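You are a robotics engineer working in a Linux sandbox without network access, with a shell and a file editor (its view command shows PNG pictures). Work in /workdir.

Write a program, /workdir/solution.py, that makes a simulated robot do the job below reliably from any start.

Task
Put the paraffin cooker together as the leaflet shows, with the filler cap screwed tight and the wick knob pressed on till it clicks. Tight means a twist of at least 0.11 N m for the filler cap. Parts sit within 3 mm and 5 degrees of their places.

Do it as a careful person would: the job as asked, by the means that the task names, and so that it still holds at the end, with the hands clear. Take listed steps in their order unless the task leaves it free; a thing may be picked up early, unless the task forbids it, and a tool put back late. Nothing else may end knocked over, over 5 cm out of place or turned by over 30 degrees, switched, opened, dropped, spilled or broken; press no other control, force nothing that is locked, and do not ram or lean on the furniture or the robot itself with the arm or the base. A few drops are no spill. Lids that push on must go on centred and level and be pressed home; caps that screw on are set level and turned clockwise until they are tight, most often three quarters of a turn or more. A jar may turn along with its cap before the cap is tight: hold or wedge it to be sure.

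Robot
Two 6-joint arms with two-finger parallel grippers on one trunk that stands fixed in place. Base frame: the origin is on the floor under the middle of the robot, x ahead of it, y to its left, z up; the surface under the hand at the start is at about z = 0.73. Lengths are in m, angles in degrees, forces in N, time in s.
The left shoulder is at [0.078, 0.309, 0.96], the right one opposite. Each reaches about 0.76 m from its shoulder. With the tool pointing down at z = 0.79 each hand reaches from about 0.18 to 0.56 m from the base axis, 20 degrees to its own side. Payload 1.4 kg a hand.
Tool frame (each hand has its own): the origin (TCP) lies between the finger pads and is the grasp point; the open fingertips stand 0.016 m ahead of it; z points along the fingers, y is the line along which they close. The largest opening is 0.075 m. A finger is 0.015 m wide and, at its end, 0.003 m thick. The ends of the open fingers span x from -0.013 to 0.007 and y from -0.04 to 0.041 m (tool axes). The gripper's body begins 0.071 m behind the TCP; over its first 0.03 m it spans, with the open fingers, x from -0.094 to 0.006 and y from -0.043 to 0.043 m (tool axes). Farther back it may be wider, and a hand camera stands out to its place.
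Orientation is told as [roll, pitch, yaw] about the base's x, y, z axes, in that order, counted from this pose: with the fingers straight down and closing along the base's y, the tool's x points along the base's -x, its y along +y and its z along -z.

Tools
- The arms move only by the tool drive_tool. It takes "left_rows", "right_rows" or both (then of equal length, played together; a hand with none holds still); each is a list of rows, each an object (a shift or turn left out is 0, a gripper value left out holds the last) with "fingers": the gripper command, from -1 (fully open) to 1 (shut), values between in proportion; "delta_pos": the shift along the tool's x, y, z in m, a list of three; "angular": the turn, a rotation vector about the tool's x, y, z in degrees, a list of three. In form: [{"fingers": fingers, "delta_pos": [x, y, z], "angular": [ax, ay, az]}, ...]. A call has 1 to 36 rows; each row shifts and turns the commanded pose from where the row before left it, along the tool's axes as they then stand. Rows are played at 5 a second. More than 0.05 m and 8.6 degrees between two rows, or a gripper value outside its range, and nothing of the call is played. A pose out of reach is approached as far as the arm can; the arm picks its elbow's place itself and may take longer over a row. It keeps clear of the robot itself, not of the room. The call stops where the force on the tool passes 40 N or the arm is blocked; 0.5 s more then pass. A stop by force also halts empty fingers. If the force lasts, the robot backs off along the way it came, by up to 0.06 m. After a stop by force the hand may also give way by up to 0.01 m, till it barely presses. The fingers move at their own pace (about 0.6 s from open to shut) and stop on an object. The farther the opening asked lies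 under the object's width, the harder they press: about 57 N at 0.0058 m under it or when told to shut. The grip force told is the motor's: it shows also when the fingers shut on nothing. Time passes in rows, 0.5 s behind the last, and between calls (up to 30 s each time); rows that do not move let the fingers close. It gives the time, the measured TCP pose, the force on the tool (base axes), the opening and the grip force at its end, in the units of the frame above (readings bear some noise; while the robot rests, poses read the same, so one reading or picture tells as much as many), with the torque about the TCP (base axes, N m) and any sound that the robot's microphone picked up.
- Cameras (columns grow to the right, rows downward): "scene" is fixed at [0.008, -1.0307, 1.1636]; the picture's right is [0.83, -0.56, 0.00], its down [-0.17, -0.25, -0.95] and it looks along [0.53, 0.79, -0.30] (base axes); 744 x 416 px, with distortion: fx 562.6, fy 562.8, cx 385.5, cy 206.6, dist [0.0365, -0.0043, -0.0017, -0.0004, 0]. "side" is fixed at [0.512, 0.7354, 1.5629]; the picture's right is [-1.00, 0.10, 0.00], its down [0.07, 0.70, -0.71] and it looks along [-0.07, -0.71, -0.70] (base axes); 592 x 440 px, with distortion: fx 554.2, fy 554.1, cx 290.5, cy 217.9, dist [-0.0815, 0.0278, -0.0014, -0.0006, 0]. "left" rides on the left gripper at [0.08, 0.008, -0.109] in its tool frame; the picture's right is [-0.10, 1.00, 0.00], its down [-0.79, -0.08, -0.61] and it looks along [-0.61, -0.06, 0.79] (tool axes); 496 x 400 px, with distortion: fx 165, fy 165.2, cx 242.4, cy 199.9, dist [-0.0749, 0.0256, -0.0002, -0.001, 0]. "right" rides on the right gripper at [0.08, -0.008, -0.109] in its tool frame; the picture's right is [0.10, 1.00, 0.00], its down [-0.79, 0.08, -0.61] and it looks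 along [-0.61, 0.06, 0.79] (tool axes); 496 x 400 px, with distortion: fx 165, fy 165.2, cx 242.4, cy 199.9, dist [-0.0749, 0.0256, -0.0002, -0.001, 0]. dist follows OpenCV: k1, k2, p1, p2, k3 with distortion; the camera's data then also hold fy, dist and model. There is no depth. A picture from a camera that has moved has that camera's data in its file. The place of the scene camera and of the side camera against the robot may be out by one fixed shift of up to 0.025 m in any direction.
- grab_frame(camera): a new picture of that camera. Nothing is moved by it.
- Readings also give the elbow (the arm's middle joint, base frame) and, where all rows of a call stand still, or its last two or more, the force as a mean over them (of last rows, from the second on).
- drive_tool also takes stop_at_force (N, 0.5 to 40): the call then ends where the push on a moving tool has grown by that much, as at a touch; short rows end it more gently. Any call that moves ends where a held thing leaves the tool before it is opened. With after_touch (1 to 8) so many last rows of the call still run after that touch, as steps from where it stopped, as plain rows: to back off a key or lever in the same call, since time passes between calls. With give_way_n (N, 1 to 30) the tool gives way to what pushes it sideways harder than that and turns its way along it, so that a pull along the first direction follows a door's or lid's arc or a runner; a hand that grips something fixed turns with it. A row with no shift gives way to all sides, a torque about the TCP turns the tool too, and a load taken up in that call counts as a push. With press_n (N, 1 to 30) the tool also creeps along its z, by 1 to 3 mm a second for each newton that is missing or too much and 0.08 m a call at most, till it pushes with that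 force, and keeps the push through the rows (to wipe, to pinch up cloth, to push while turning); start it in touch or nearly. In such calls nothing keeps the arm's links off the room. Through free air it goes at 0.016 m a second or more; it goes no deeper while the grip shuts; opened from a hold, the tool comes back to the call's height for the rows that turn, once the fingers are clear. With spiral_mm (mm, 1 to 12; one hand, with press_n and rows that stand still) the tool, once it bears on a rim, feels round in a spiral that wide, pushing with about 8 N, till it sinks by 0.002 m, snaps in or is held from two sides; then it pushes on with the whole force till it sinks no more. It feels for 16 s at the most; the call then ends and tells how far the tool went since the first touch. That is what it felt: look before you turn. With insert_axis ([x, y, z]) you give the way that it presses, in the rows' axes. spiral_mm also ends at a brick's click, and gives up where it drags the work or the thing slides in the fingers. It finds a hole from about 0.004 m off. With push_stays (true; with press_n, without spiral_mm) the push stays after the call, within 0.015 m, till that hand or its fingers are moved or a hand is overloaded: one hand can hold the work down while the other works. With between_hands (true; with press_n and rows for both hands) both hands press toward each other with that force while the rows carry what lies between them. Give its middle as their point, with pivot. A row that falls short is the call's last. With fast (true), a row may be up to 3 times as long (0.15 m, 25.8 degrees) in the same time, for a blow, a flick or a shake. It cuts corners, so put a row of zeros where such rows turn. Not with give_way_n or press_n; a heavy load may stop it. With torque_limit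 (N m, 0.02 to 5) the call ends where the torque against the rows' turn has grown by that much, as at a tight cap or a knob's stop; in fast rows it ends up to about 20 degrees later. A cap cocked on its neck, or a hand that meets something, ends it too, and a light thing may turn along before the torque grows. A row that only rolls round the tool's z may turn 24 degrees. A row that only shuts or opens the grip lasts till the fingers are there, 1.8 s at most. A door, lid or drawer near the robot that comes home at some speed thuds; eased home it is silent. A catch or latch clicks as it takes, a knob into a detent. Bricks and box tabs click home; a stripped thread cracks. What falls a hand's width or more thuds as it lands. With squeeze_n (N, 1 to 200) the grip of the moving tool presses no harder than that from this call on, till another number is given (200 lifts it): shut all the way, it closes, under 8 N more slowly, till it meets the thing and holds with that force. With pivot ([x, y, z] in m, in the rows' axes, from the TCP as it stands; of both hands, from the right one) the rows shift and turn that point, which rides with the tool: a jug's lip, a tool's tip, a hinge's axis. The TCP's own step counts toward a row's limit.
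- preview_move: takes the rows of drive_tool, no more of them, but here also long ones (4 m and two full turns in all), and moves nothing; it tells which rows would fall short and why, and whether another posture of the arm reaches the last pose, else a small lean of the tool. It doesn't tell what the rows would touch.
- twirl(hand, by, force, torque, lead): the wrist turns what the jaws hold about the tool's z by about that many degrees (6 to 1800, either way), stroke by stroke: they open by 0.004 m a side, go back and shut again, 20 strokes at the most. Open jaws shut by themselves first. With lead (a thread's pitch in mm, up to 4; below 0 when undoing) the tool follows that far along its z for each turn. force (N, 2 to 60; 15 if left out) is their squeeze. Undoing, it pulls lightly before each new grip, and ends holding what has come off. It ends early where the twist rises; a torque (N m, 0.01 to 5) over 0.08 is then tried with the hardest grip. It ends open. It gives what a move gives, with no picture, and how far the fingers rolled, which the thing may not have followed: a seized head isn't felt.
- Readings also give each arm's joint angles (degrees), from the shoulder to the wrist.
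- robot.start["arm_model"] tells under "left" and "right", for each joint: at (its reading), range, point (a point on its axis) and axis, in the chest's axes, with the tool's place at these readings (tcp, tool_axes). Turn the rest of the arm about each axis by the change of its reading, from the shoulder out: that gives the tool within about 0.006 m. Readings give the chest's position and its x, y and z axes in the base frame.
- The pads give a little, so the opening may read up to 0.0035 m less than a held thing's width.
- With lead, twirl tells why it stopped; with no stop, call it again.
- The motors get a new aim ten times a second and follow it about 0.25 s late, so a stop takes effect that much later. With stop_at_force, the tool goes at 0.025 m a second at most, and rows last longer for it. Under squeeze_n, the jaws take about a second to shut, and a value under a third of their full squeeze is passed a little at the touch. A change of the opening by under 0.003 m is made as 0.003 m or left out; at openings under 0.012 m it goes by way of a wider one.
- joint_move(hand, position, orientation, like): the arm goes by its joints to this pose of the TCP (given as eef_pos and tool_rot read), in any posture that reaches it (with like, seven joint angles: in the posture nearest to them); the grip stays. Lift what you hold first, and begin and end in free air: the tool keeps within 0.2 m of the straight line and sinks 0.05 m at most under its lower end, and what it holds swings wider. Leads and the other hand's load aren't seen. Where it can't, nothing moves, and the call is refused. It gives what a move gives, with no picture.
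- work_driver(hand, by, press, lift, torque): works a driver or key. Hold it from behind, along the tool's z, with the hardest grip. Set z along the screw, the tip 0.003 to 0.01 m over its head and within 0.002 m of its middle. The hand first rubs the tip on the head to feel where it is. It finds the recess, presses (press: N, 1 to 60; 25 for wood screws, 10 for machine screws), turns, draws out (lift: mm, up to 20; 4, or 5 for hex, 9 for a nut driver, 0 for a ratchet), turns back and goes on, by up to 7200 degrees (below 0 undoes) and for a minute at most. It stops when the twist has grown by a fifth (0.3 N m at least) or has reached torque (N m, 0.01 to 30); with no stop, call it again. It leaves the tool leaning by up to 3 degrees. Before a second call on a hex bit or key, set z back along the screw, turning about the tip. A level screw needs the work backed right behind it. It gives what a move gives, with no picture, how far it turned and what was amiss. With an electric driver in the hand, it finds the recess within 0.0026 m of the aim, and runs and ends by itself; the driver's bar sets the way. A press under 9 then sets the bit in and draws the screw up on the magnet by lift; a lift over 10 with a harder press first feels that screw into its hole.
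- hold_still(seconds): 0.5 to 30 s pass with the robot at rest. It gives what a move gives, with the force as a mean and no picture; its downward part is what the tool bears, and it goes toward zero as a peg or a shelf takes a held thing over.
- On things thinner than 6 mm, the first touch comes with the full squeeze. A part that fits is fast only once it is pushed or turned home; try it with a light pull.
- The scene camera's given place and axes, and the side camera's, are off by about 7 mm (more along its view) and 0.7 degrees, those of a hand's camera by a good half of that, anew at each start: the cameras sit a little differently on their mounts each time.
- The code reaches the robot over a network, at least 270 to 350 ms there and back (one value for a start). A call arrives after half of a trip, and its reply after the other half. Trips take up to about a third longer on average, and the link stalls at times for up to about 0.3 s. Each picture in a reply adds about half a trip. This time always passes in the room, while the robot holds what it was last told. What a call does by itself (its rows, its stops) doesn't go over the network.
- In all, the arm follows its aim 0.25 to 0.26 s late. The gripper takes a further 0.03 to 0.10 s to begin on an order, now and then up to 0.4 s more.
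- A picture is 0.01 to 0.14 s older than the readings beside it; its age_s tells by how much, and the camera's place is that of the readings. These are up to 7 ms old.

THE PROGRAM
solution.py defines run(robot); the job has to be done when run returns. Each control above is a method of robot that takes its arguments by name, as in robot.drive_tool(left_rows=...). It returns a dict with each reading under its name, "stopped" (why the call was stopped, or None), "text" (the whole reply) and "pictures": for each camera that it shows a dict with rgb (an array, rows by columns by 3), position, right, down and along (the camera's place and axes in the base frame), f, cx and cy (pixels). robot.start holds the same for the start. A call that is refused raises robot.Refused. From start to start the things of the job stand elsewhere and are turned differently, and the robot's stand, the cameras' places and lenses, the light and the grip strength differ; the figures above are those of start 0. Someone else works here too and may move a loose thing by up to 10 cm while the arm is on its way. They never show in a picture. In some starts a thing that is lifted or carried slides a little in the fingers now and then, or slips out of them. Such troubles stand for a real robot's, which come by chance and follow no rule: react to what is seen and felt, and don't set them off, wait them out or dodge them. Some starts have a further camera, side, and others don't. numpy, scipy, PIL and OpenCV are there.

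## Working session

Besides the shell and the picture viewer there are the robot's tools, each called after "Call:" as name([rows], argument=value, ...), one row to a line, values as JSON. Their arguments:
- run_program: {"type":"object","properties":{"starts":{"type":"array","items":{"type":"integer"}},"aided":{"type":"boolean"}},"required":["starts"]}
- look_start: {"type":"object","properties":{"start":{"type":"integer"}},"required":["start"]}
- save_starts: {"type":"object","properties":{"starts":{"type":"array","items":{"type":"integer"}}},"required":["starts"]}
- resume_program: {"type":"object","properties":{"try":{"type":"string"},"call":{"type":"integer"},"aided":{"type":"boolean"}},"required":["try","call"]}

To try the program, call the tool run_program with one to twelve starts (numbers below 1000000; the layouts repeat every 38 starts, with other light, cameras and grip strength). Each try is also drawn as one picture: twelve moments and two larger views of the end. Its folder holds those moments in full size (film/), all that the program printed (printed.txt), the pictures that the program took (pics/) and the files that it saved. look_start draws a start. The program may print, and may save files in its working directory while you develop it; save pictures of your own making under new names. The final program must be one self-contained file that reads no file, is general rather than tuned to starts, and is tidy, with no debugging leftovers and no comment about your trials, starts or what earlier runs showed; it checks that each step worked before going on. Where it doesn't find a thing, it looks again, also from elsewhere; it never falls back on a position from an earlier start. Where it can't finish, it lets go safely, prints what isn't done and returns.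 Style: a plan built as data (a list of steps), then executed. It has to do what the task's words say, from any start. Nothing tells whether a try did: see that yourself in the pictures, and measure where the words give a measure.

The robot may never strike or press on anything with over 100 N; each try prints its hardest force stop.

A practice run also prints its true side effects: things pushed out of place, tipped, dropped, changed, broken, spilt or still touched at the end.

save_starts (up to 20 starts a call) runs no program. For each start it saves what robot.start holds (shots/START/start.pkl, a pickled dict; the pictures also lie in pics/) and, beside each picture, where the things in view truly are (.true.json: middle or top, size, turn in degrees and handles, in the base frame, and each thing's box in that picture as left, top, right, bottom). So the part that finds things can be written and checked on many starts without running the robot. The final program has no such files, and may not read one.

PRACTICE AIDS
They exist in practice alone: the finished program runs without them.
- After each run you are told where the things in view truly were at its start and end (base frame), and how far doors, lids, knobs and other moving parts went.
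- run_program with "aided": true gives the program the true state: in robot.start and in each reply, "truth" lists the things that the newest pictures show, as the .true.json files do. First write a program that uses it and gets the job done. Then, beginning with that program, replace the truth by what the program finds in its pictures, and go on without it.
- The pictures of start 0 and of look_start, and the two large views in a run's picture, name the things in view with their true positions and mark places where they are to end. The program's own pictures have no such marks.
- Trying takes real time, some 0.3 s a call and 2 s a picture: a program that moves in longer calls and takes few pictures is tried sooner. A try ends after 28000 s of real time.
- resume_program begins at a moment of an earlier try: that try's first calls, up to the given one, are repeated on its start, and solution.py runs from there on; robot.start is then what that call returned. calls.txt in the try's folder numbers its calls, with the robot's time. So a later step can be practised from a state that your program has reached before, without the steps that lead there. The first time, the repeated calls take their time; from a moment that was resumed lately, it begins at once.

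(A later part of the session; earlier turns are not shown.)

```bash
cd /workdir; cat src/view.py src/hand.py src/parts.py src/arm.py
```

```text
# --------------------------------------------------------------------------- pictures

def sample(image, uv):
    flat = uv.reshape(-1, 2).astype(np.float32)
    count = len(flat)
    flat = np.r_[flat, np.zeros((-count % 512 or 512, 2), np.float32)].reshape(-1, 512, 2)
    values = cv2.remap(image, flat, None, cv2.INTER_LINEAR, borderMode=cv2.BORDER_REPLICATE)
    return values.reshape(-1, image.shape[2])[:count].reshape(uv.shape[:-1] + image.shape[2:])


class Picture:
    """One camera picture with its lens; points are given in the camera's frame."""

    def __init__(self, data):
        self.rgb = np.asarray(data['rgb'], np.float32)
        self.smooth = cv2.GaussianBlur(self.rgb, (0, 0), 0.6)
        self.focal = np.array([data['f'], data.get('fy', data['f'])], float)
        self.centre = np.array([data['cx'], data['cy']], float)
        self.dist = np.array(data.get('dist', [0] * 5), float)
        u, _, vt = np.linalg.svd(np.array([data['right'], data['down'], data['along']], float).T)
        self.told = frame(data['position'], u @ vt)

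    def project(self, X):
        z = np.maximum(X[..., 2], 1e-3)
        x, y = X[..., 0] / z, X[..., 1] / z
        k1, k2, p1, p2, k3 = self.dist
        r = x * x + y * y
        q = np.minimum(r, 4.5)
        k = 1 + q * (k1 + q * (k2 + q * k3))
        return np.stack([x * k + 2 * p1 * x * y + p2 * (r + 2 * x * x),
                         y * k + p1 * (r + 2 * y * y) + 2 * p2 * x * y], -1) * self.focal + self.centre

    def inside(self, uv, margin=4):
        rows, columns = self.rgb.shape[:2]
        return ((uv >= margin) & (uv < [columns - 1 - margin, rows - 1 - margin])).all(-1)

    def sample(self, uv):
        return sample(self.smooth, uv)

    def across(self, X, tangent, outward):
        """Picture places of edge points and the edges' outward normals there."""
        uv = self.project(X)
        t = unit(self.project(X + 1e-4 * tangent) - uv)
        n = np.stack([t[..., 1], -t[..., 0]], -1)
        side = ((self.project(X + 1e-4 * outward) - uv) * n).sum(-1, keepdims=True)
        return uv, np.where(side < 0, -n, n)

    def contrast(self, uv, normal, tint, offsets):
        """How strong an edge of the right colour is at each offset along the normals."""
        steps = np.r_[offsets[0] - 0.5, offsets, offsets[-1] + 0.5]
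        places = uv[:, None] + normal[:, None] * steps[:, None]
        along = 0.8 * np.c_[-normal[:, 1], normal[:, 0]][:, None]
        values = (self.sample(places + along) + self.sample(places - along)) / 2
        return edge_strength(values[:, :-2] - values[:, 2:], tint[:, None])


def edge_strength(step, tint):
    """The part of a colour step (inside less outside) that speaks for an edge of this tint."""
    return np.where(tint == ANY, np.linalg.norm(step, axis=-1), (step * TINTS[tint]).sum(-1) * 1.5)


def hidden(solids, points, eye):
    """Which points the solids hide from the eye; all in the solids' frame."""
    run = eye - points
    out = np.zeros(len(points), bool)
    for solid in solids:
        out |= solid.first_hit(points, run) < 1
    return out


def edge_points(solids, eye, spacing):
    """The edge points of a shape that the shape itself leaves in view."""
    rows = [r for solid in solids for r in solid.edges(eye, spacing)]
    if not rows:
        return np.zeros((0, 10))
    E = np.concatenate(rows)
    return E[~hidden(solids, E[:, :3] + 0.4 * MM * E[:, 6:9], eye)]


# --------------------------------------------------------------------------- the hand's shape

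WIDEST = 0.075
# Cuts through a finger, in mm in the tool frame: z, least x, thickness.
FINGER = np.array([(16, -11, 3), (0, -24, 6), (-20, -37, 11), (-40, -57, 19), (-59, -92, 25), (-71, -92, 25)])
FINGER_FRONT = 7
FINGERTIP = np.array([(FINGER_FRONT, 0, 16), (FINGER[0, 1], 0, 16)]) * MM
PINCH = np.array([-1.0, 0.0, 6.0]) * MM


def hand_blocks(opening):
    """Convex pieces of the gripper in the tool frame, for telling what it hides."""
    blocks = [box((-94, -45, -101), (8, 45, -60), shows=False),
              box((-80, -31, -230), (-13, 31, -101), shows=False)]
    for side in (-1, 1):
        for pair in zip(FINGER, FINGER[1:]):
            blocks.append(Block([(x, side * (opening / MM / 2 + y), z) for z, back, thick in pair
                                 for x in (back, FINGER_FRONT) for y in (0, thick)]))
    return blocks


def hand_balls(opening, camera_side):
    """Balls (x, y, z, radius) that fill the fingers, the gripper's body, the wrist and the camera."""
    balls = []
    for z in (14.5, 11, 7, 2, -4, -11, -19, -28, -38, -50, -62):
        back, thick = (np.interp(-z, -FINGER[:, 0], FINGER[:, k]) for k in (1, 2))
        r = thick / 2
        for x in np.linspace(back + r, FINGER_FRONT - r, int(np.clip((FINGER_FRONT - back) / thick, 2, 4))):
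            balls += [(x, side * (opening / MM / 2 + r), z, r) for side in (-1, 1)]
    balls += [(x, y, z, 15) for x in (-81, -56, -31, -6) for y in (-32, 0, 32) for z in (-74, -89)]
    balls += [(-46, 0, z, 37) for z in (-120, -150, -180, -210)]
    balls += [(x, 0, -122, 10) for x in (10, 30, 50)] + [(87, 8 * camera_side, -118, 17)]
    return np.array(balls, float) * MM


def finger_edges():
    """Points on the outline of the open fingers, as the hand's camera sees it."""
    heights = np.array([16.4, 8, 0, -10, -20, -30, -40])
    inner = np.c_[[-10.5, -18.3, -24.1, -30.2, -36.4, -42.6], np.full(6, 39.1), heights[:6]]
    outer = np.c_[[5.7, 5.7, 6.1, 5.9, 6.7, 6.4, 6.9], [40.8, 42.3, 43.5, 45.2, 48.3, 53.1, 56.5], heights]
    rows = []
    for side in (-1, 1):
        for line, outward in ((inner * [1, side, 1], -side), (outer * [1, side, 1], side)):
            for a, b in zip(line, line[1:]):
                rows += [np.r_[(a + t * (b - a)) * MM, unit(b - a), 0, outward, 0, DARK] for t in (0.25, 0.75)]
        rows.append(np.r_[np.array([5.7, 40 * side, 16.4]) * MM, 0, 1, 0, 0, 0, 1, DARK])
    return np.array(rows)


# --------------------------------------------------------------------------- the parts

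class Grip:
    """A way to hold a part; lengths in mm.

    The fingers, `width` apart, reach down to `tip` over the part's foot. They pinch at `ahead` and
    `aside` of its axis, seen along the hand's heading, and stand off by `gap` while they are open.
    """

    def __init__(self, width, tip, gap=9, ahead=0, aside=0, square=False):
        self.width, self.tip = width * MM, tip * MM
        self.opening = min((width + 2 * gap) * MM, WIDEST)
        self.offset = np.array([ahead, aside, 0]) * MM
        self.square = square
        self.release = max(width + 8, 13) * MM

    def holds(self, opening):
        return max(self.width - 0.005, 0.001) < opening < self.width + 0.003

    def tool(self, foot, yaw, lean):
        """The tool's frame for this grip on an upright part."""
        R = attitude(yaw, lean)
        height = self.tip - ((FINGERTIP - PINCH) @ R[2]).min()
        return frame(foot + rot_z(yaw) @ self.offset + height * UP - R @ PINCH, R)


class Falls:
    """How a part can lie: `tilts` of its axis in degrees, and its `grips`, whose `tip` is the pinch's place on the axis.

    Let go up to `spare` degrees short of the next lesser tilt, it drops into that.
    """

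    def __init__(self, tilts=(), spare=0, *grips):
        self.tilts, self.spare, self.grips = np.array([0, *tilts]) * DEG, spare * DEG, grips

    def lesser(self, tilt):
        return max(self.tilts[self.tilts < tilt - 30 * DEG])


class Kind:
    """What one sort of thing looks like, what room it takes and how it is held.

    `spots` are points (x, y, z, tint) of a telling colour. `bulk` lists upright rings (x, y, inner
    radius, outer radius, foot, top) and `slabs` boxes (least corner, greatest corner), all in mm.
    `keyed` things repeat only every quarter turn.
    """

    def __init__(self, radius, height, solids, spots=(), bulk=None, slabs=(), grips=(), falls=Falls(), keyed=False):
        self.radius, self.height = radius * MM, height * MM
        self.solids, self.grips, self.falls, self.keyed = solids, grips, falls, keyed
        self.spots = np.reshape(spots, (-1, 4)) * [MM, MM, MM, 1]
        self.middle = UP * self.height / 2
        self.solid = not slabs
        self.size = np.hypot(self.radius, self.height / 2) * 1.05
        rings = [(0, 0, 0, radius, 0, height)] if bulk is None else bulk
        rows = [(x, y, (z0 + z1) / 2, (r1 - r0) / 2 if r0 else r1, 1e4, (z1 - z0) / 2, (r1 + r0) / 2 if r0 else 0)
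                for x, y, r0, r1, z0, z1 in rings]
        rows += [(*np.add(low, high) / 2, *np.subtract(high, low) / 2, -1) for low, high in slabs]
        self.bulk = np.array(rows, float) * MM
        self.core = self.bulk[:, :3] + np.maximum(self.bulk[:, 6:], 0) * [1, 0, 0]
        hull = [(0, 0, 0, radius, 0, height)] if slabs else rings
        self.balls = MM * np.array([spot for x, y, _, r, z0, z1 in hull for z in np.linspace(z0, z1, 2 + int((z1 - z0) / 40))
                                    for spot in ring(r, z, 0, int(np.clip(r / 2.5, 8, 28)), (x, y))])

    def resting(self, tilt):
        """Its frame when it leans toward x by `tilt` on a level top, with its middle over the origin."""
        if not tilt:
            return np.eye(4)
        r, z = self.solids[0].rz.T
        return frame((-self.middle[2] * np.sin(tilt), 0, (r * np.sin(tilt) - z * np.cos(tilt)).max()), rot_y(tilt))


def ring(radius, height, value, count=6, at=(0, 0)):
    return [(at[0] + radius * np.cos(a), at[1] + radius * np.sin(a), height, value)
            for a in np.arange(count) * 2 * np.pi / count]


def tube(inner, outer, height):
    return Lathe([(inner, 0), (outer, 0), (outer, height), (inner, height), (inner, 0)], '.Scc.')


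def puck(radius, height):
    return Lathe([(0, 0.3), (radius, 0.3), (radius, height - 0.4), (0, height - 0.4)], '.Ss.')


def rod(at=(0, 0), foot=0):
    return Lathe(np.add([(0, 0), (4, 0), (6, 2), (6, 123), (4, 125), (0, 125)], (0, foot)), '.sS.s.', ANY, at)


NECK, SPINDLE = (0, 76.9), (-76.9, 0)
SOCKETS = [(56.55 * x, 56.55 * y) for x in (1, -1) for y in (1, -1)]
IN_SOCKET = (80, 75, 49.5)
RACK_HOLES = [(x, 0) for x in (-67.5, -22.5, 22.5, 67.5)]
IN_RACK = (31, 28, 6)

GREEN_RING = Kind(99, 50, [], ring(80, 38, GREEN, 16))
TANK_BODY = Kind(99, 53, [Lathe([(0, 0), (88, 0), (95.8, 6), (99.2, 22), (97.3, 41.6), (92.7, 51.4), (50, 53),
                                 (50, 64.5)], '..ssss..', GREEN)], ring(88, 45, GREEN, 16),
                 bulk=[(0, 0, 60, 99, 0, 20)])
BARE_TANK = Kind(99, 86, [
    *TANK_BODY.solids,
    Lathe([(50, 64.5), (54.8, 64.5), (54.8, 74.8), (52, 74.8), (52, 68), (26.5, 68), (26.5, 73.5), (23.6, 73.5),
           (23.6, 52), (17.9, 52), (17.9, 72.2), (13.2, 72.2), (13.2, 82.7), (0, 82.7)], '..c....c..c.s.')])
TANK = Kind(99, 86, [
    *BARE_TANK.solids,
    Lathe([(12.4, 50), (12.4, 78.4), (9.4, 78.4), (9.4, 50)], '|cc.', ANY, NECK),
    Lathe([(6.6, 50), (6.6, 70.3), (2.2, 70.3), (2.2, 86), (0, 86)], '|c|s.', ANY, SPINDLE),
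    *(Lathe([(9.6, 50), (9.6, 75), (6.3, 75), (6.3, 50)], '|cc.', ANY, at) for at in SOCKETS)],
    spots=ring(8, 66, BRASS, 6, NECK) + ring(3, 62, BRASS, 3, SPINDLE),
    bulk=[(0, 0, 0, 99, 0, 53), (0, 0, 0, 55, 0, 75), (0, 0, 0, 14, 0, 83), (*NECK, 0, 12.5, 0, 79),
          (*SPINDLE, 0, 6.6, 0, 86), *((*at, 0, 9.6, 0, 75) for at in SOCKETS)], keyed=True)
STRAINER = Kind(12, 32, [Lathe([(0, 0.4), (8.4, 0.4), (8.4, 22), (11.7, 22), (11.7, 32), (7, 32), (7, 3), (0, 3)],
                               '.S.Scc..')], ring(9, 31, LIGHT),
                bulk=[(0, 0, 0, 8.5, 0, 22), (0, 0, 0, 12, 22, 32)], grips=[Grip(24, 22.5)],
                falls=Falls((81.5, 180), 10, Grip(24, 27)))
KNOB = Kind(15, 19, [puck(14.4, 19)], ring(9, 15, DARK), grips=[Grip(30, 4)],
            falls=Falls((90, 180), 24, Grip(30, 9.5)))
CAP = Kind(17, 23, [puck(16.7, 23)], ring(11, 19, RED), grips=[Grip(34, 5)],
           falls=Falls((90, 180), 24, Grip(34, 11.5)))
CARRIER = Kind(22.6, 38, [Lathe([(18.2, 0), (22.6, 0), (22.6, 23), (22.6, 38), (18.2, 38), (18.2, 0)], '.SCcc.')],
               ring(20.4, 37, LIGHT), grips=[Grip(45, 27)], falls=Falls((90, 180), 20, Grip(45, 19)))
INNER_TUBE = Kind(18, 85, [tube(14.6, 17.8, 85)], ring(12, 70, DARK), grips=[Grip(36, 50)],
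                  falls=Falls((90, 180), 8, *(Grip(36, z) for z in (42, 18, 67))))
OUTER_TUBE = Kind(30, 84, [tube(26.8, 29.9, 84)], ring(24, 70, DARK), grips=[Grip(60, 52)],
                  falls=Falls((90, 180), 14, *(Grip(60, z) for z in (42, 18, 67))))
JACKET = Kind(50, 94, [tube(47.2, 49.9, 94.2)], bulk=[(0, 0, 47, 50, 0, 94)],
              grips=[Grip(3, 72, gap=6, aside=y) for y in (-48.5, 48.5)],
              falls=Falls((90, 180), 20, *(Grip(3, z, gap=5, aside=y) for z in (8, 86) for y in (-48.5, 48.5))))
SPREADER = Kind(24, 27, [Lathe([(0, 0), (13, 0), (13, 10.4), (23.5, 10.4), (23.5, 12.4), (6.2, 12.4), (6.2, 26.5),
                                (0, 26.5)], '...ss|c.')], ring(16, 12, BRASS),
                bulk=[(0, 0, 0, 13, 0, 10), (0, 0, 0, 24, 10, 12.5), (0, 0, 0, 6, 0, 27)], grips=[Grip(12, 15)],
                falls=Falls((141,), 60, Grip(47, 11.4)))
LEG = Kind(6, 125, [rod()], grips=[Grip(12, 98)], falls=Falls((90,), 0, Grip(12, 108)))
TOP = Kind(99, 28, [Lathe([(55.7, 11.6), (98.5, 11.6), (98.5, 28.5), (96, 28.5), (96, 15), (55.7, 15), (55.7, 11.6)],
                          'sSs..s.', GREEN)], ring(77, 15, GREEN, 12),
           bulk=[(0, 0, 55, 99, 0, 15), (0, 0, 95, 99, 0, 28)],
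           grips=[Grip(44, 4, aside=y) for y in (-77, 77)], keyed=True)
TOP_SOCKETS = Kind(90, 12, [Lathe([(0, 0), (9.6, 0), (9.6, 11.6)], '.S.', DARK, at) for at in SOCKETS])
TOP_ASIDE = Kind(99, 28, [*TOP_SOCKETS.solids, Lathe([(0, 11.6), (98.5, 11.6), (98.5, 28.5), (0, 28.5)], '.Ss.', DARK)])
POT_STAND = Kind(92.5, 30.5, [Lathe([(85, 0), (92.5, 0), (92.5, 8.5), (85, 8.5), (85, 0)], 'ssss.', DARK),
                              *(box((33, -3, 2), (87, 3, 30.5), k * np.pi / 2, DARK) for k in range(4))],
                 ring(88.5, 4, DARK, 12), bulk=[(0, 0, 85, 92.5, 0, 8.5)],
                 slabs=[((33, -3, 0), (87, 3, 30.5)), ((-87, -3, 0), (-33, 3, 30.5)),
                        ((-3, 33, 0), (3, 87, 30.5)), ((-3, -87, 0), (3, -33, 30.5))],
                 grips=[Grip(6, 8, ahead=x, square=True) for x in (-50, 45)], keyed=True)
RACK_BLOCK = box((-89, -17, 0), (89, 17, 28))
RACK = Kind(92, 28, [RACK_BLOCK, *(Lathe([(7.5, 28), (6.4, 28), (6.4, 20)], '.c.', ANY, at) for at in RACK_HOLES)],
            bulk=[], slabs=[((-90, -18, 0), (90, 18, 29))], keyed=True)
FULL_RACK = Kind(92, 131, [RACK_BLOCK, *(rod(at, IN_RACK[2]) for at in RACK_HOLES)], keyed=True)
PACK = Kind(80, 36, [box((-75, -27.5, 0), (75, 27.5, 36))], [(x, y, 34, BRASS) for x in (-60, 0, 60) for y in (-21, 21)],
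            bulk=[], slabs=[((-77, -29, 0), (77, 29, 38))], keyed=True)
LEAFLET = Kind(225, 262, [Block([(x + dx, y, z) for dx in (0, 2) for y in (-210, 210) for x, z in ((-74, 4), (74, 261))],
                                [(0, 1), (0, 2), (1, 3), (2, 3)], LIGHT)],
               [(x, y, z, LIGHT) for x, z in ((-69, 13), (-30, 80), (69, 252)) for y in (-200, 200)], bulk=[],
               slabs=[((-76 + 19 * k, -212, 0), (110, 212, 37 + 33 * k)) for k in range(8)], keyed=True)
ROBOT_STAND = Kind(1, 1, [], bulk=[(60, y, 0, 68, 0, 270) for y in (-300, 300)],
                   slabs=[((-120, -480, 0), (163, 480, 152))])


# --------------------------------------------------------------------------- the arms

UPPER, FORE, LINK, NOSE, OFFSET, BEND = 0.264, 0.2523, 0.074, 0.1664, 0.044, 13.76 * DEG
DOWN = np.diag([-1.0, 1.0, -1.0])
LOWEST = np.array([-140, -80, 22, -85, -84, -113]) * DEG
HIGHEST = np.array([140, 115, 170, 85, 84, 113]) * DEG
STRETCHED = 28 * DEG  # the elbow's true angle under which the arm gets unsteady
STIFFNESS = np.array([400, 400, 220, 18, 18, 18])  # N m / rad


def attitude(yaw, lean):
    """The tool's axes, fingers closing on a level line and leaning away from the camera."""
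    return rot_z(yaw) @ rot_y(-lean) @ DOWN


class Arm:
    """Kinematics of one arm, and its errors as the tracker has estimated them.

    `errors` holds the joints' offsets (6), the base's shift and turn (6), the give of four joints
    under their load (4), the camera's seat (6) and what is left over in the present pose (6).
    """

    SPREAD = np.r_[np.array([1.2, 1.2, 1.2, 2.8, 1.8, 2.3]) * DEG, 0.03, 0.015, 0.006,
                   np.array([0.7, 1.0, 1.2]) * DEG, np.array([0.1, 0.2, 0.5, 0.3]) * DEG,
                   0.0025, 0.003, 0.006, np.full(3, 0.4 * DEG), np.full(3, 0.0006), np.full(3, 0.2 * DEG)]
    SEAT, REST = slice(16, 22), slice(22, 28)

    def __init__(self, name):
        self.name = name
        self.side = 1 if name == 'left' else -1
        self.base = np.array([0.06, 0.3 * self.side, 0.96])
        self.errors = np.zeros(28)
        self.errors[12:16] = np.array([0.03, 0.12, 0.5, 0.3]) * DEG
        self.slots = self.mount = self.reading = self.seen_at = None
        self.opening = 0.075

    def chain(self, q):
        """The tool's frame and the places of shoulder, elbow and the two wrist joints."""
        A = rot_z(q[0])
        joints = [self.base + 0.02 * A[:, 0]]
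        for a, length in ((q[1], UPPER), (q[1] + q[2] - BEND, FORE), (q[1] + q[2] + q[3], LINK)):
            joints.append(joints[-1] + length * (np.sin(a) * A[:, 0] + np.cos(a) * UP))
        R = A @ rot_y(q[1] + q[2] + q[3] - np.pi) @ rot_x(q[4]) @ DOWN @ rot_z(q[5])
        return frame(joints[-1] + NOSE * R[:, 2] + OFFSET * R[:, 0], R), np.array(joints)

    def solve(self, T):
        """Joint angles for a tool frame, and their least room to a limit (below 0: out of reach)."""
        R = T[:3, :3]
        w = T[:3, 3] - NOSE * R[:, 2] - OFFSET * R[:, 0] - self.base
        bearing = np.arctan2(w[1], w[0])
        local = rot_z(-bearing) @ R
        sway = np.arcsin(np.clip(local[1, 2], -1, 1))
        pitch = np.arctan2(local[0, 2], local[2, 2]) % (2 * np.pi)
        M = (rot_y(pitch - np.pi) @ rot_x(sway) @ DOWN).T @ local
        r, z = np.hypot(w[0], w[1]) - 0.02 - LINK * np.sin(pitch), w[2] - LINK * np.cos(pitch)
        cosine = (r * r + z * z - UPPER ** 2 - FORE ** 2) / (2 * UPPER * FORE)
        fold = np.arccos(np.clip(cosine, -1, 1))
        lift = np.arctan2(r, z) - np.arctan2(FORE * np.sin(fold), UPPER + FORE * np.cos(fold))
        q = np.array([bearing, lift, fold + BEND, pitch - lift - fold - BEND, sway, np.arctan2(M[1, 0], M[0, 0])])
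        return q, self.room(q) - max(abs(cosine) - 1, 0) * 10

    @staticmethod
    def room(q):
        """The least angle to a joint's limit; near full stretch the elbow's counts for less."""
        return min(((q - LOWEST) * [1, 1, 0.3, 1, 1, 1]).min(), (HIGHEST - q).min())

    def footing(self, errors):
        return frame(self.base) @ nudge(errors[6:12]) @ frame(-self.base)

    def actual(self, reading, errors=None):
        """Where the tool truly is when it reads so."""
        e = self.errors if errors is None else errors
        q = self.solve(reading)[0]
        tool, joints = self.chain(q)
        centres = np.r_[(joints[:-1] + joints[1:]) / 2, [joints[3], apply(tool, (-0.04, 0, -0.09))]]
        weights = -9.81 * np.array([1.5, 1.0, 0.45, 0.4, 0.7])[:, None] * UP
        across = rot_z(q[0])[:, 1]
        axes = (across, across, across, rot_z(q[0]) @ rot_y(q[1] + q[2] + q[3] - np.pi)[:, 0])
        load = np.array([np.cross(centres[j:] - joints[j], weights[j:]).sum(0) @ axes[j] for j in range(4)])
        bent = q + e[:6] + np.r_[0, e[12:16] * (load - [8.0, 5.0, 0.4, 0.0]), 0]
        return self.footing(e) @ self.chain(bent)[0] @ inverse(tool) @ reading @ nudge(e[self.REST])

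    def reading_for(self, T):
        """What the tool has to read in order to be truly at T."""
        reading = T
        for _ in range(3):
            reading = reading @ inverse(self.actual(reading)) @ T
        return reading

    def posture(self, T):
        """Roughly the joint readings that put the tool truly at T, and their room to the limits."""
        q, room = self.solve(inverse(self.footing(self.errors)) @ T)
        q = q - self.errors[:6]
        if room < -5 * DEG:
            return q, room
        stretch = self.solve(T)[0][2] - STRETCHED if q[2] < 75 * DEG else np.inf
        return q, min(self.room(q), room + 5 * DEG, 0.3 * stretch)

    def balls(self, q, load):
        """Balls that fill the forearm and `load` (given in the tool frame) at these joint readings."""
        tool, joints = self.chain(q + self.errors[:6])
        links = [joints[1], (joints[1] + joints[2]) / 2, joints[2], joints[3]]
        places = apply(self.footing(self.errors), np.r_[apply(tool, load[:, :3]), links])
        return np.c_[places, np.r_[load[:, 3], np.full(4, 0.045)]]

    @property
    def tool(self):
        return self.actual(self.reading)

    @property
    def eye(self):
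        """The camera's frame in the tool's."""
        return self.mount @ nudge(self.errors[self.SEAT])
```

```bash
cd /workdir; cat src/track.py src/find.py
```

```text
# --------------------------------------------------------------------------- tracking

def adjoint(T):
    R, (x, y, z) = T[:3, :3], T[:3, 3]
    return np.block([[R, np.array([[0, -z, y], [z, 0, -x], [-y, x, 0]]) @ R], [np.zeros((3, 3)), R]])


def twist(T):
    return np.r_[T[:3, 3], vector_of(T[:3, :3])]


def spread_of(sideways, upward, tilt, turn):
    """Standard deviations of a pose, from mm and degrees."""
    return np.array([sideways * MM, sideways * MM, upward * MM, tilt * DEG, tilt * DEG, turn * DEG])


class Thing:
    """A rigid thing; its pose is told in its parent: an arm's tool, another thing, or the base."""

    def __init__(self, name, kind):
        self.name, self.kind = name, kind
        self.parent = self.pose = self.slots = None
        self.lost, self.fell = True, False

    def lose(self, fell=False):
        """From now on the pose only tells where the thing was last."""
        self.parent, self.pose, self.lost = None, self.world, True
        self.fell |= fell

    @property
    def world(self):
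        if self.parent is None:
            return self.pose
        return (self.parent.tool if isinstance(self.parent, Arm) else self.parent.world) @ self.pose

    @property
    def place(self):
        return self.world[:3, 3]

    def doubt(self, spread, about):
        """The covariance in the thing's frame for a spread in level axes through one of its points."""
        A = adjoint(frame(about, self.world[:3, :3].T))
        return A @ np.diag(spread ** 2) @ A.T


class Shot:
    """A hand camera's picture with the readings that go with it."""

    def __init__(self, arm, data):
        self.arm, self.picture = arm, Picture(data)
        if arm.mount is None:
            arm.mount = inverse(arm.reading) @ self.picture.told
        self.reading = arm.reading = self.picture.told @ inverse(arm.mount)
        self.blocks = hand_blocks(arm.opening)

    @property
    def camera(self):
        return self.arm.actual(self.reading) @ self.arm.eye

    def blocked(self, X, grow=0.003):
        """Which points (camera frame) are out of the picture or behind the gripper."""
        out = ~self.picture.inside(self.picture.project(X), 5) | (X[:, 2] < 0.42 * np.linalg.norm(X, axis=1))
        eye = self.arm.eye
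        points = apply(eye, X)
        near = np.flatnonzero(~out & (points[:, 0] - eye[0, 3] < -0.45 * (points[:, 2] - eye[2, 3])))
        for block in self.blocks if len(near) else ():
            out[near] |= block.first_hit(points[near], eye[:3, 3] - points[near], grow) < 1
        return out


class Fit:
    """How a shape's edges sit in one picture: a correction to its pose, and how well they agree."""

    def __init__(self, shift, information=None, pull=None, quality=0.0, count=0):
        self.shift, self.information, self.pull = shift, information, pull
        self.quality, self.count = quality, count


def edge_offsets(picture, uv, normal, tint, width):
    """How far along its normal each edge point finds its edge, and how surely."""
    reach = max(2, round(2.5 * width))
    offsets = np.arange(-reach, reach + 0.01, 0.5)
    strength = picture.contrast(uv, normal, tint, offsets)
    a, b, c = strength[:, :-2], strength[:, 1:-1], strength[:, 2:]
    peak = np.where((b > a) & (b >= c) & (b > 5), b, 0)
    place = offsets[1:-1] + np.clip(0.25 * (a - c) / np.minimum(a - 2 * b + c, -1e-6), -0.3, 0.3)
    weight = peak / (peak + 15) * np.exp(-place ** 2 / (2 * width ** 2)) * peak / (peak.max(1, keepdims=True) + 1e-6)
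    total = weight.sum(1)
    return (weight * place).sum(1) / (total + 1e-9), total / (total + 0.25)


def fit_edges(picture, pose, points_for, prior, middle):
    """Moves a pose (camera frame) onto the picture's edges, as far as its covariance allows."""
    def in_picture(E, T):
        X = apply(T, E[:, :3])
        uv, normal = picture.across(X, E[:, 3:6] @ T[:3, :3].T, E[:, 6:9] @ T[:3, :3].T)
        return X, uv, normal

    def motion(P, T):
        ways = np.concatenate([np.tile(np.eye(3), (len(P), 1, 1)), np.cross(np.eye(3)[None], P[:, None])], 1)
        X = apply(T, P)
        return (picture.project(X[:, None] + 1e-5 * ways @ T[:3, :3].T) - picture.project(X)[:, None]) / 1e-5

    shift = np.zeros(6)
    E = points_for(pose)
    if len(E) < 10:
        return Fit(shift, count=len(E))
    G = motion(np.array([middle]), pose)[0].T
    wander = G @ prior @ G.T
    sigma = np.sqrt(np.linalg.eigvalsh(wander)[1])
    left = prior
    if sigma > 0.9:
        steps = np.arange(-1, 1.01, 1 / np.clip(np.ceil(3.5 * sigma), 4, 24)) * min(3.5 * sigma, 36)
        moves = np.stack(np.meshgrid(steps, steps), -1).reshape(-1, 2)
        some = E[::len(E) // 120 + 1]
        _, uv, normal = in_picture(some, pose)
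        at = uv + moves[:, None]
        strength = edge_strength(picture.sample(at - 1.3 * normal) - picture.sample(at + 1.3 * normal),
                                 some[None, :, 9].astype(int))
        cost = (moves @ np.linalg.inv(wander + np.eye(2)) * moves).sum(1)
        gain = prior @ G.T @ np.linalg.inv(wander + 0.05 * np.eye(2))
        shift = gain @ moves[np.argmax((strength / (np.abs(strength) + 25)).mean(1) - 0.006 * cost)]
        left = prior - gain @ G @ prior
    ways = motion(E[:, :3], pose)
    width = np.clip(np.sqrt(np.einsum('nik,ij,njk->n', ways, left, ways).mean()), 1.3, 4.0)
    stiffness = np.linalg.inv(prior)
    widths = np.r_[np.geomspace(width, 0.8, int(4 + 2 * width)), 0.8, 0.8]
    for i, width in enumerate(widths):
        T = pose @ nudge(shift)
        if i % 4 == 0:
            E = points_for(T)
            if len(E) < 10:
                return Fit(shift, count=len(E))
        _, uv, normal = in_picture(E, T)
        offset, weight = edge_offsets(picture, uv, normal, E[:, 9].astype(int), width)
        # Blur swells or shrinks an outline as a whole, so that is fitted along with the pose.
        J = np.c_[(motion(E[:, :3], T) * normal[:, None]).sum(-1), np.ones(len(E))]
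        H, g = J.T @ (J * weight[:, None]), J.T @ (weight * offset)
        swell = H[6, 6] + 1 / 0.3 ** 2
        information = H[:6, :6] - np.outer(H[:6, 6], H[:6, 6]) / swell
        pull = g[:6] - H[:6, 6] * g[6] / swell + information @ shift
        shift = np.linalg.solve(information + stiffness, pull)
    return Fit(shift, information, pull, weight.mean(), len(E))


class Tracker:
    """A Kalman filter over the arms' errors and the poses of the things."""

    def __init__(self, arms, things):
        self.arms, self.things = arms, things
        used = 0
        for item in [*arms, *things]:
            size = 28 if isinstance(item, Arm) else 6
            item.slots = slice(used, used + size)
            used += size
        self.cov = np.zeros((used, used))
        for arm in arms:
            self.cov[arm.slots, arm.slots] = np.diag(Arm.SPREAD ** 2)
            # Straight ahead of the shoulder the errors of the joints and of the base cancel in position.
            for row in self.sensitivity(arm, frame(arm.base + (0.35, 0, -0.06), DOWN))[:3]:
                self.constrain(row, 0, 0.002)

    def state(self):
        return (self.cov.copy(), [arm.errors.copy() for arm in self.arms],
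                [(thing.parent, thing.pose, thing.lost) for thing in self.things])

    def restore(self, state):
        self.cov = state[0].copy()
        for arm, errors in zip(self.arms, state[1]):
            arm.errors = errors.copy()
        for thing, known in zip(self.things, state[2]):
            thing.parent, thing.pose, thing.lost = known

    def put(self, thing, parent, pose, spread):
        thing.parent, thing.pose, thing.lost = parent, pose, False
        self.cov[thing.slots, :] = self.cov[:, thing.slots] = 0
        self.loosen(thing, spread)

    def loosen(self, thing, spread, about=(0, 0, 0)):
        self.cov[thing.slots, thing.slots] += thing.doubt(spread, about)

    def loosen_along(self, thing, shift):
        self.cov[thing.slots, thing.slots][:3, :3] += np.outer(shift, shift)

    def turn(self, thing, by):
        """Turns a thing's frame about its axis, keeping what is known about where it stands."""
        thing.pose, A = turned(thing.pose, by), np.eye(len(self.cov))
        A[thing.slots, thing.slots] = adjoint(frame(R=rot_z(-by)))
        self.cov = A @ self.cov @ A.T

    def known(self):
        return [thing for thing in self.things if not thing.lost]

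    def arrive(self, arm, reading):
        """Forgets the arm's leftover error, the more the farther it has moved."""
        if arm.seen_at is not None:
            moved = twist(inverse(arm.seen_at) @ reading)
            keep = np.exp(-np.linalg.norm(moved[:3]) / 0.12 - np.linalg.norm(moved[3:]) / 0.4) * 0.97
            rest = slice(arm.slots.stop - 6, arm.slots.stop)
            arm.errors[Arm.REST] *= keep
            self.cov[rest, :] *= keep
            self.cov[:, rest] *= keep
            self.cov[rest, rest] += np.diag(Arm.SPREAD[Arm.REST] ** 2) * (1 - keep ** 2)
        arm.seen_at = reading

    def sensitivity(self, item, reading=None):
        """How the state moves a tool or a thing, in its own frame."""
        J = np.zeros((6, len(self.cov)))
        if isinstance(item, Arm):
            reading = item.reading if reading is None else reading
            back = inverse(item.actual(reading))
            for k in range(16):
                errors = item.errors.copy()
                errors[k] += 1e-5
                J[:, item.slots.start + k] = twist(back @ item.actual(reading, errors)) / 1e-5
            J[:, item.slots.stop - 6:item.slots.stop] = np.eye(6)
            return J
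        if item.parent is not None:
            J += adjoint(inverse(item.pose)) @ self.sensitivity(item.parent)
        J[:, item.slots] += np.eye(6)
        return J

    def correct(self, J, information, pull):
        """Takes in a measurement of J @ state, given by its information and information * value."""
        PJ = self.cov @ J.T
        gain = PJ @ np.linalg.inv(np.eye(len(J)) + information @ J @ PJ)
        step = gain @ pull
        self.cov = self.cov - gain @ information @ PJ.T
        self.cov = (self.cov + self.cov.T) / 2
        for arm in self.arms:
            arm.errors = arm.errors + step[arm.slots]
        for thing in self.known():
            thing.pose = thing.pose @ nudge(step[thing.slots])

    def reparent(self, thing, parent):
        """Leaves a thing where it is but lets it go with another parent from now on."""
        world, J = thing.world, self.sensitivity(thing)
        thing.parent, thing.pose = parent, np.eye(4)
        thing.pose = inverse(thing.world) @ world
        if parent is not None:
            J -= adjoint(inverse(thing.pose)) @ self.sensitivity(parent)
        A = np.eye(len(self.cov))
        A[thing.slots] = J
        self.cov = A @ self.cov @ A.T

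    def covered(self, camera, X, but):
        """Which points (camera frame) lie behind other things."""
        out = np.zeros(len(X), bool)
        for other in self.known():
            if other is not but:
                T = inverse(other.world) @ camera
                points, eye = apply(T, X), T[:3, 3]
                run = eye - points
                t = np.clip(((other.kind.middle - points) * run).sum(1) / (run * run).sum(1), 0, 1)
                near = np.linalg.norm(points + t[:, None] * run - other.kind.middle, axis=1) < other.kind.size
                if near.any():
                    out[near] |= hidden(other.kind.solids, points[near] + 0.003 * run[near], eye)
        return out

    def points_in_view(self, shot, thing, pose, camera):
        eye = inverse(pose)[:3, 3]
        E = edge_points(thing.kind.solids, eye, 2.5 * np.linalg.norm(eye - thing.kind.middle) / shot.picture.focal[0])
        E = E[~shot.blocked(apply(pose, E[:, :3]), 0.001 if thing.parent is shot.arm else 0.003)]
        return E[~self.covered(camera, apply(pose, E[:, :3] + 0.4 * MM * E[:, 6:9]), thing)]

    def measure(self, shot, thing, slack=None):
        """Fits a thing to a picture without changing the state."""
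        arm, camera = shot.arm, shot.camera
        pose = inverse(camera) @ thing.world
        seen = adjoint(inverse(arm.eye)) @ self.sensitivity(arm, shot.reading)
        seen[:, arm.slots.start + 16:arm.slots.start + 22] += np.eye(6)
        J = self.sensitivity(thing) - adjoint(inverse(pose)) @ seen
        floor = thing.doubt(spread_of(0.12, 0.2, 0.15, 0.15), thing.kind.middle)
        prior = J @ self.cov @ J.T + floor + (0 if slack is None else thing.doubt(slack, thing.kind.middle))
        fit = fit_edges(shot.picture, pose, lambda T: self.points_in_view(shot, thing, T, camera),
                        prior, thing.kind.middle)
        fit.J, fit.floor = J, floor
        fit.surprise = np.sqrt(fit.shift @ np.linalg.solve(prior, fit.shift))
        return fit

    def accept(self, fit):
        blunt = np.linalg.inv(np.eye(6) + fit.information @ fit.floor)
        self.correct(fit.J, blunt @ fit.information, blunt @ fit.pull)

    def constrain(self, row, change, spread):
        """Takes in that `row` @ state has to change by this much."""
        self.correct(row[None], np.array([[spread ** -2]]), np.array([change / spread ** 2]))

    def seat_camera(self, shot):
        """Learns how the camera sits on the hand from the outline of the open fingers."""
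        arm, E = shot.arm, finger_edges()
        J = np.zeros((6, len(self.cov)))
        J[:, arm.slots.start + 16:arm.slots.start + 22] = -adjoint(arm.eye)
        floor = np.diag(spread_of(0.5, 0.7, 0.3, 0.3) ** 2)
        fit = fit_edges(shot.picture, inverse(arm.eye), lambda T: E, J @ self.cov @ J.T + floor, np.zeros(3))
        fit.J, fit.floor = J, floor
        if fit.quality > 0.5:
            self.accept(fit)
        return fit.quality > 0.5


# --------------------------------------------------------------------------- finding

def ramp(value, low, high):
    return np.clip((value - low) / (high - low), 0, 1)


class Clues:
    """What a picture tells a search: the direction of its edges, its colours and what is in the way."""

    def __init__(self, shot, things):
        self.shot, self.camera = shot, shot.camera
        image = shot.picture.smooth
        du, dv = (cv2.Sobel(image, -1, *order, scale=1 / 8) for order in ((1, 0), (0, 1)))
        power = (du * du + dv * dv).sum(-1) + 60
        doubled = np.dstack([(du * du - dv * dv).sum(-1) / power, 2 * (du * dv).sum(-1) / power])
        self.edges = np.dstack([cv2.GaussianBlur(doubled, (0, 0), 0.6), self.depth(things)])
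        r, g, b = np.moveaxis(image + 10, -1, 0)
        total = r + g + b
        red, yellow, bright = (r - g) / total, (r + g - 2 * b) / 2 / total, total / 3
        grey = ramp(yellow, 0.085, 0.04) * ramp(np.abs(red), 0.1, 0.05)
        self.colours = {GREEN: ramp((g - np.maximum(r, b)) / total, 0.02, 0.08), RED: ramp(red, 0.15, 0.27),
                        DARK: np.maximum(ramp(bright, 100, 55), grey * ramp(bright, 170, 120)) * ramp(red, -0.15, -0.05),
                        LIGHT: grey * ramp(bright, 80, 140), BRASS: ramp(yellow, 0.11, 0.22) * ramp(red, 0.3, 0.2)}

    def depth(self, things):
        """For each pixel, how far away the gripper or a known thing blocks the view."""
        picture = self.shot.picture
        depth = np.full(picture.rgb.shape[:2], 9, np.float32)
        back = inverse(self.camera)
        covers = [(apply(inverse(self.shot.arm.eye), block.corners), 0) for block in self.shot.blocks]
        covers += [(apply(back @ thing.world, thing.kind.balls[:, :3]), np.linalg.norm(apply(back, thing.place)))
                   for thing in things if thing.kind.solid]
        for X, far in sorted(covers, key=lambda cover: -cover[1]):
            X = X[X[:, 2] > 0.25 * np.linalg.norm(X, axis=1)]
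            if len(X) > 2:
                hull = cv2.convexHull(picture.project(X).astype(np.int32))
                cv2.fillConvexPoly(depth, hull, far)
                cv2.polylines(depth, [hull], True, far, 3 if far else 7)
        depth[:2] = depth[-2:] = depth[:, :2] = depth[:, -2:] = 0
        return depth

    def evidence(self, kind, poses):
        """Sums over the edges and over the spots of a shape at places near each other.

        The rows are: agreement of the edges, their share in view, and the same for the spots.
        """
        picture, sums = self.shot.picture, np.zeros((4, len(poses)), np.float32)
        back = inverse(self.camera)
        mean = frame(poses[:, :3, 3].mean(0), poses[0, :3, :3])
        T = back @ mean
        centre = apply(T, kind.middle)
        far = np.linalg.norm(centre)
        if far > 0.62 + kind.radius or centre[2] < 0.4 * far or not picture.inside(picture.project(centre), -40):
            return sums
        moves = ((poses[:, :3, 3] - mean[:3, 3]) @ back[:3, :3].T).astype(np.float32)[:, None]

        def seen(points):
            X = apply(T, points).astype(np.float32) + moves
            uv = picture.project(X)
            values = sample(self.edges, uv)
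            return uv, values, (values[..., 2] ** 2 > (X * X).sum(-1)) & (X[..., 2] > 0.05)

        E = edge_points(kind.solids, inverse(T)[:3, 3], kind.size / 8)
        E = E[np.linspace(0, len(E) - 1, min(len(E), 48)).astype(int)]
        if len(E):
            n = picture.across(apply(T, E[:, :3]), E[:, 3:6] @ T[:3, :3].T, E[:, 6:9] @ T[:3, :3].T)[1]
            _, values, visible = seen(E[:, :3])
            agreement = values[..., 0] * (n[:, 0] ** 2 - n[:, 1] ** 2) + values[..., 1] * 2 * n[:, 0] * n[:, 1]
            sums[:2] = (agreement * visible).mean(1), visible.mean(1)
        if len(kind.spots):
            uv, _, visible = seen(kind.spots[:, :3])
            colour = sample(self.colours[kind.spots[0, 3]][..., None], uv)[..., 0]
            sums[2:] = (colour * visible).mean(1), visible.mean(1)
        return sums * min(1, (0.3 / far) ** 2)


def scores(clues, kind, poses):
    """How well the pictures speak for a shape at each of these places."""
    edge, edge_share, colour, colour_share = sum(c.evidence(kind, poses) for c in clues)
    if not kind.solids:
        return colour / (colour_share + 0.3)
    return edge / (edge_share + 0.3) * (0.25 + 0.75 * colour / (colour_share + 0.05) if len(kind.spots) else 1)


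def likely_places(clues, kind, area, step, attitudes=(frame(TABLE * UP),)):
    """The best place in each tile of the table within (x0, x1, y0, y1), with its score, the best first."""
    side = step * int(np.ceil(0.08 / step))
    offsets = np.stack(np.meshgrid(*[np.arange(0, side - 1e-6, step)] * 2), -1).reshape(-1, 2)
    found = []
    for x in np.arange(area[0], area[1], side):
        for y in np.arange(area[2], area[3], side):
            for T in attitudes:
                poses = np.tile(T, (len(offsets), 1, 1))
                poses[:, :2, 3] += offsets + (x, y)
                values = scores(clues, kind, poses)
                found.append((values.max(), poses[values.argmax()]))
    found.sort(key=lambda entry: -entry[0])
    places = [apply(T, kind.middle) for _, T in found]
    return [entry for i, entry in enumerate(found[:40])
            if all(np.linalg.norm(places[i] - other) > 0.02 for other in places[:i])]
```

```bash
cd /workdir; cat src/motion.py
```

```text
# --------------------------------------------------------------------------- moving

class Trouble(Exception):
    """A step did not go as it should."""


class NoWay(Trouble):
    """A hand cannot get to a place, and has not moved."""


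class Room:
    """What is in a hand's way: shapes with their frames, and balls that fill the other arm."""

    def __init__(self, placed, other=None):
        back = np.array([inverse(T) for T, kind in placed for _ in kind.bulk])
        bulk = np.concatenate([kind.bulk for _, kind in placed])
        self.turn, self.shift = back[:, :3, :3], (back[:, :3, 3] - bulk[:, :3])[..., None]
        self.half, self.ring = bulk[:, 3:6, None], bulk[:, 6:]
        self.other = other

    def clearance(self, balls, table=True):
        P = self.turn @ balls[:, :3].T + self.shift
        P[:, 0] = np.where(self.ring >= 0, np.hypot(P[:, 0], P[:, 1]) - self.ring, P[:, 0])
        d = np.abs(P) - self.half
        gaps = np.sqrt((np.maximum(d, 0) ** 2).sum(1)) + np.minimum(d.max(1), 0)
        gaps = gaps.min(0)
        if table:
            gaps = np.minimum(gaps, balls[:, 2] - TABLE + 0.006 * (balls[:, 3] < 0.005))
        if self.other is not None:
            gaps = np.minimum(gaps, (cdist(balls[:, :3], self.other[:, :3]) - self.other[:, 3]).min(1) - 0.03)
        return (gaps - balls[:, 3]).min()


OWN_STAND = Room([(frame(TABLE * UP), ROBOT_STAND)])


def between(A, B, t):
    return frame(A[:3, 3] + t * (B[:3, 3] - A[:3, 3]), A[:3, :3] @ rot_of(t * vector_of(A[:3, :3].T @ B[:3, :3])))


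def span(A, B):
    """The shift and the turn from one frame to another."""
    step = twist(inverse(A) @ B)
    return np.linalg.norm(step[:3]), np.linalg.norm(step[3:])


def rising(T, by):
    return T, shifted(T, by * UP)


def eased(count):
    t = np.arange(1, count + 1) / count
    return t * t * (3 - 2 * t)


class Hand(Arm):
    """An arm that can be moved. `command` is the pose that its motors are believed to aim at."""

    def __init__(self, robot, name):
        super().__init__(name)
        self.robot, self.heard = robot, ''
        self.held = self.way = None
        self.note(robot.start)
        self.command, self.trust = self.reading, 1
        self.first_shot = Shot(self, robot.start['pictures'][name])

    def note(self, reply):
        roll, pitch, yaw = np.array(reply[self.name + '_tool_rot']) * DEG
        self.reading = frame(reply[self.name + '_eef_pos'], rot_z(yaw) @ rot_y(pitch) @ rot_x(roll) @ DOWN)
        self.opening = reply[self.name + '_opening']
        self.force = np.array(reply.get(self.name + '_mean force', reply[self.name + '_ft_force']))
        self.moment = np.array(reply[self.name + '_moment'])

    def shoot(self):
        return Shot(self, self.robot.grab_frame(camera=self.name)['pictures'][self.name])

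    @property
    def lag(self):
        """How far the tool is held back from its command; about 2 N push it back by 1 mm."""
        return self.reading[:3, 3] - self.command[:3, 3]

    def bare(self, opening):
        return hand_balls(opening, self.side)

    def laden(self, opening, kind, pose):
        return np.r_[self.bare(opening), np.c_[apply(pose, kind.balls[:, :3]), kind.balls[:, 3]]]

    @property
    def load(self):
        """Balls that fill the hand and what it holds, in the tool frame."""
        return self.bare(self.opening) if self.held is None else self.laden(self.opening, self.held.kind, self.held.pose)

    @property
    def foot(self):
        """The frame under the held part that is to go onto a seat."""
        return self.held.world @ inverse(self.way.landing)

    def sees(self, T, point):
        """Whether a point is in the picture with the tool at T."""
        X, picture = apply(inverse(T @ self.eye), point), self.first_shot.picture
        return X[2] > 0 and picture.inside(picture.project(X), 12)

    @property
    def joints(self):
        return self.solve(self.command)[0]

    @property
    def rest_joints(self):
        """A posture out of the other arm's way."""
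        return self.solve(frame(self.base + (0.2, 0.17 * self.side, 0.04), attitude(0.5 * self.side, 20 * DEG)))[0]

    def play(self, poses, opening=None, **options):
        """Commands the poses one by one; tells whether it got through them all."""
        for first in range(0, len(poses), 36):
            chain = [self.command, *poses[first:first + 36]]
            steps = [twist(inverse(a) @ b) for a, b in zip(chain, chain[1:])]
            rows = [{'delta_pos': s[:3].tolist(), 'angular': (s[3:] / DEG).tolist()} for s in steps]
            if opening is not None:
                rows[0]['fingers'] = float(np.clip(1 - 2 * opening / WIDEST, -1, 1))
            reply = self.robot.drive_tool(**{self.name + '_rows': rows}, **options)
            self.note(reply)
            self.heard += reply['text']
            self.command = chain[-1]
            cut_short = bool(reply['stopped']) or 'out of reach' in reply['text']
            if cut_short:
                self.command, self.trust = self.reading, 0
            if self.held is not None and opening is None and not self.way.grip.holds(self.opening):
                part, self.held = self.held, None
                part.lose(fell=True)
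                raise Trouble(f'the {part.name} slipped out of the fingers')
            if cut_short:
                return False
        return True

    def rest(self):
        """In free air the tool stands at its command, so the belief about that is corrected."""
        if np.linalg.norm(self.lag) > 0.003:
            self.trust = 0
        self.command = between(self.command, self.reading, 1 / (self.trust + 1))
        self.trust = min(self.trust + 1, 5)

    def jaws(self, opening, **options):
        self.play([self.command] * 4, opening, **options)

    def slide(self, goal, step=0.012, **options):
        """Takes the command along a straight line."""
        shift, turn = span(self.command, goal)
        count = int(1.5 * max(shift / step, turn / (5 * DEG))) + 1
        return self.play([between(self.command, goal, t) for t in eased(count)], **options)

    def glide(self, T, step=0.012, **options):
        """Takes the tool along a straight line through free air, till it is truly at T."""
        goal = self.reading_for(T)
        done = self.slide(goal, step, **options)
        if done:
            self.rest()
            if span(self.reading, goal)[0] > 0.0025:
                done = self.slide(goal, step, **options)
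        return done

    def lower(self, T):
        """Glides down to T with care; a stop that only the joints' friction caused is gone past."""
        for _ in range(3):
            before = self.reading[2, 3]
            if self.glide(T, stop_at_force=12):
                return self.lag[2] < 0.0025
            if self.reading[2, 3] > before - 0.001:
                break
        return False

    def touch_down(self, T, give=0.0035):
        """Goes toward T in short steps till something holds the tool back by `give`; tells whether it got there.

        The wrist is too soft for a stop by force, which would bend it far aside.
        """
        start, goal = self.command, self.reading_for(T)
        count = int(span(start, goal)[0] / 0.004) + 1
        return all(self.slide(between(start, goal, t), 0.003) and self.lag[2] < give
                   for t in np.arange(1, count + 1) / count)

    def press(self, forces, done):
        """Bears straight down on what the shut fingers touch, with one force after the other till `done()`.

        The wrist is far softer than the arm, so each joint is aimed off by just what that force bends it.
        """
        start, q = self.reading, self.solve(self.reading)[0]
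        tips = np.array([apply(self.chain(q + self.errors[:6] + step)[0], (0, 0, 0.016))
                         for step in np.r_[np.zeros((1, 6)), 1e-5 * np.eye(6)]])
        bend = -(tips[1:, 2] - tips[0, 2]) / 1e-5 / STIFFNESS
        for force in forces:
            went = self.slide(shifted(self.chain(q + force * bend)[0], -force / 7000 * UP), 0.004)
            if done() or not went or np.linalg.norm((self.reading - start)[:2, 3]) > 0.007:
                break
        self.slide(start, 0.008)

    def sweep(self, postures):
        """Goes through these joint readings, halting at each."""
        poses, q = [], self.joints
        for goal in postures:
            count = 2
            while True:
                leg = [self.chain(q + t * (goal - q))[0] for t in np.r_[0, eased(count)]]
                worst = max(max(shift / 0.04, turn / (8 * DEG)) for shift, turn in map(span, leg, leg[1:]))
                if worst < 1:
                    break
                count = int(count * worst) + 1
            poses, q = poses + leg[1:] + leg[-1:], goal
        done = self.play(poses[:-1])
        if done:
            self.rest()
        return done

    def raised(self, T, height):
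        """A posture with the tool lifted to this height; it leans or draws back if it has to."""
        p, R = T[:3, 3], T[:3, :3]
        outward = unit((p - self.base) * [1, 1, 0])
        for back, lean in ((0, 0), (0, 10), (0.03, 0), (0.03, 10), (0.03, 20), (0.07, 20), (0.12, 30)):
            q, room = self.posture(frame(np.r_[p[:2], max(height, p[2])] - back * outward,
                                         rot_of(np.cross(outward, UP) * lean * DEG) @ R))
            if room > 1 * DEG:
                return q
        return None

    def gap(self, room, q, load):
        """The clearance in a posture. The robot also keeps off its stand by where it reads itself to be."""
        gap, read = room.clearance(self.balls(q, load)), self.chain(q)[0]
        if read[0, 3] < 0.35:
            gap = min(gap, OWN_STAND.clearance(np.c_[apply(read, load[:, :3]), load[:, 3]], table=False) - 0.003)
        return gap

    def leeway(self, room, route, load):
        """By how much a route keeps clearer of the room than it has to."""
        ends = [self.balls(q, load) for q in (route[0], route[-1])]
        allowed = [min(self.gap(room, q, load) - 0.003, 0.02) for q in (route[0], route[-1])]
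        least = np.inf
        for a, b in zip(route, route[1:]):
            count = int(np.abs(self.balls(a, load) - self.balls(b, load)).max() / 0.012) + 2
            for t in np.arange(1, count + 1) / count:
                q = a + t * (b - a)
                balls = self.balls(q, load)
                need = min(0.025, *(gap + 0.2 * np.abs(balls - end).max() for gap, end in zip(allowed, ends)))
                least = min(least, self.gap(room, q, load) - need)
                if least < -0.012:
                    return least
        return least

    def route(self, room, start, goal, load):
        """The postures of a low way between two postures that keeps clear of the room."""
        A, B = (self.footing(self.errors) @ self.chain(q + self.errors[:6])[0] for q in (start, goal))
        home = self.posture(frame(self.base + (0.3, 0, 0.09), attitude(0, 40 * DEG)))[0]
        routes = [[]]
        for height in np.arange(min(A[2, 3], B[2, 3]) + 0.03, 1.13, 0.03):
            up, down = self.raised(A, height), self.raised(B, height)
            if up is not None and down is not None:
                routes.append([up] * bool(height > A[2, 3]) + [down] * bool(height > B[2, 3]))
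        routes += [[*way[:1], home, *way[-1:]] for way in routes[::-2]]
        best, most = None, -0.012
        for way in routes:
            leeway = self.leeway(room, [start, *way, goal], load)
            if leeway > most:
                best, most = [*way, goal], leeway
            if leeway >= 0:
                break
        if best is None:
            raise NoWay(f'the {self.name} hand finds no clear way')
        return best

    def travel(self, room, goal):
        """Goes round what is in the room to these joint readings."""
        if not self.sweep(self.route(room, self.joints, goal, self.load)):
            if span(self.reading, self.chain(goal)[0])[0] > 0.008:
                raise Trouble(f'the {self.name} hand was stopped on its way')

    def joints_for(self, T):
        q, reach = self.solve(self.reading_for(T))
        if reach < -2 * DEG:
            raise NoWay(f'the {self.name} hand does not reach that far')
        return q

    def strain(self, room, poses, load, margin=2.0):
        """How awkward these poses are; infinite if they lack `margin` in degrees to a limit or mm to the room."""
        postures = []
        for T in poses:
            postures.append(self.posture(T))
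            if postures[-1][1] < margin * DEG:
                return np.inf
        reach = min(r for _, r in postures) / DEG
        gap = min(self.gap(room, q, load) for q, _ in postures) / MM
        if gap < margin:
            return np.inf
        q = postures[0][0]
        return 8 / max(reach, 0.5) + 10 / np.clip(gap, 0.5, 25) + 0.3 * q[4] ** 2 + 0.15 * q[5] ** 2
```

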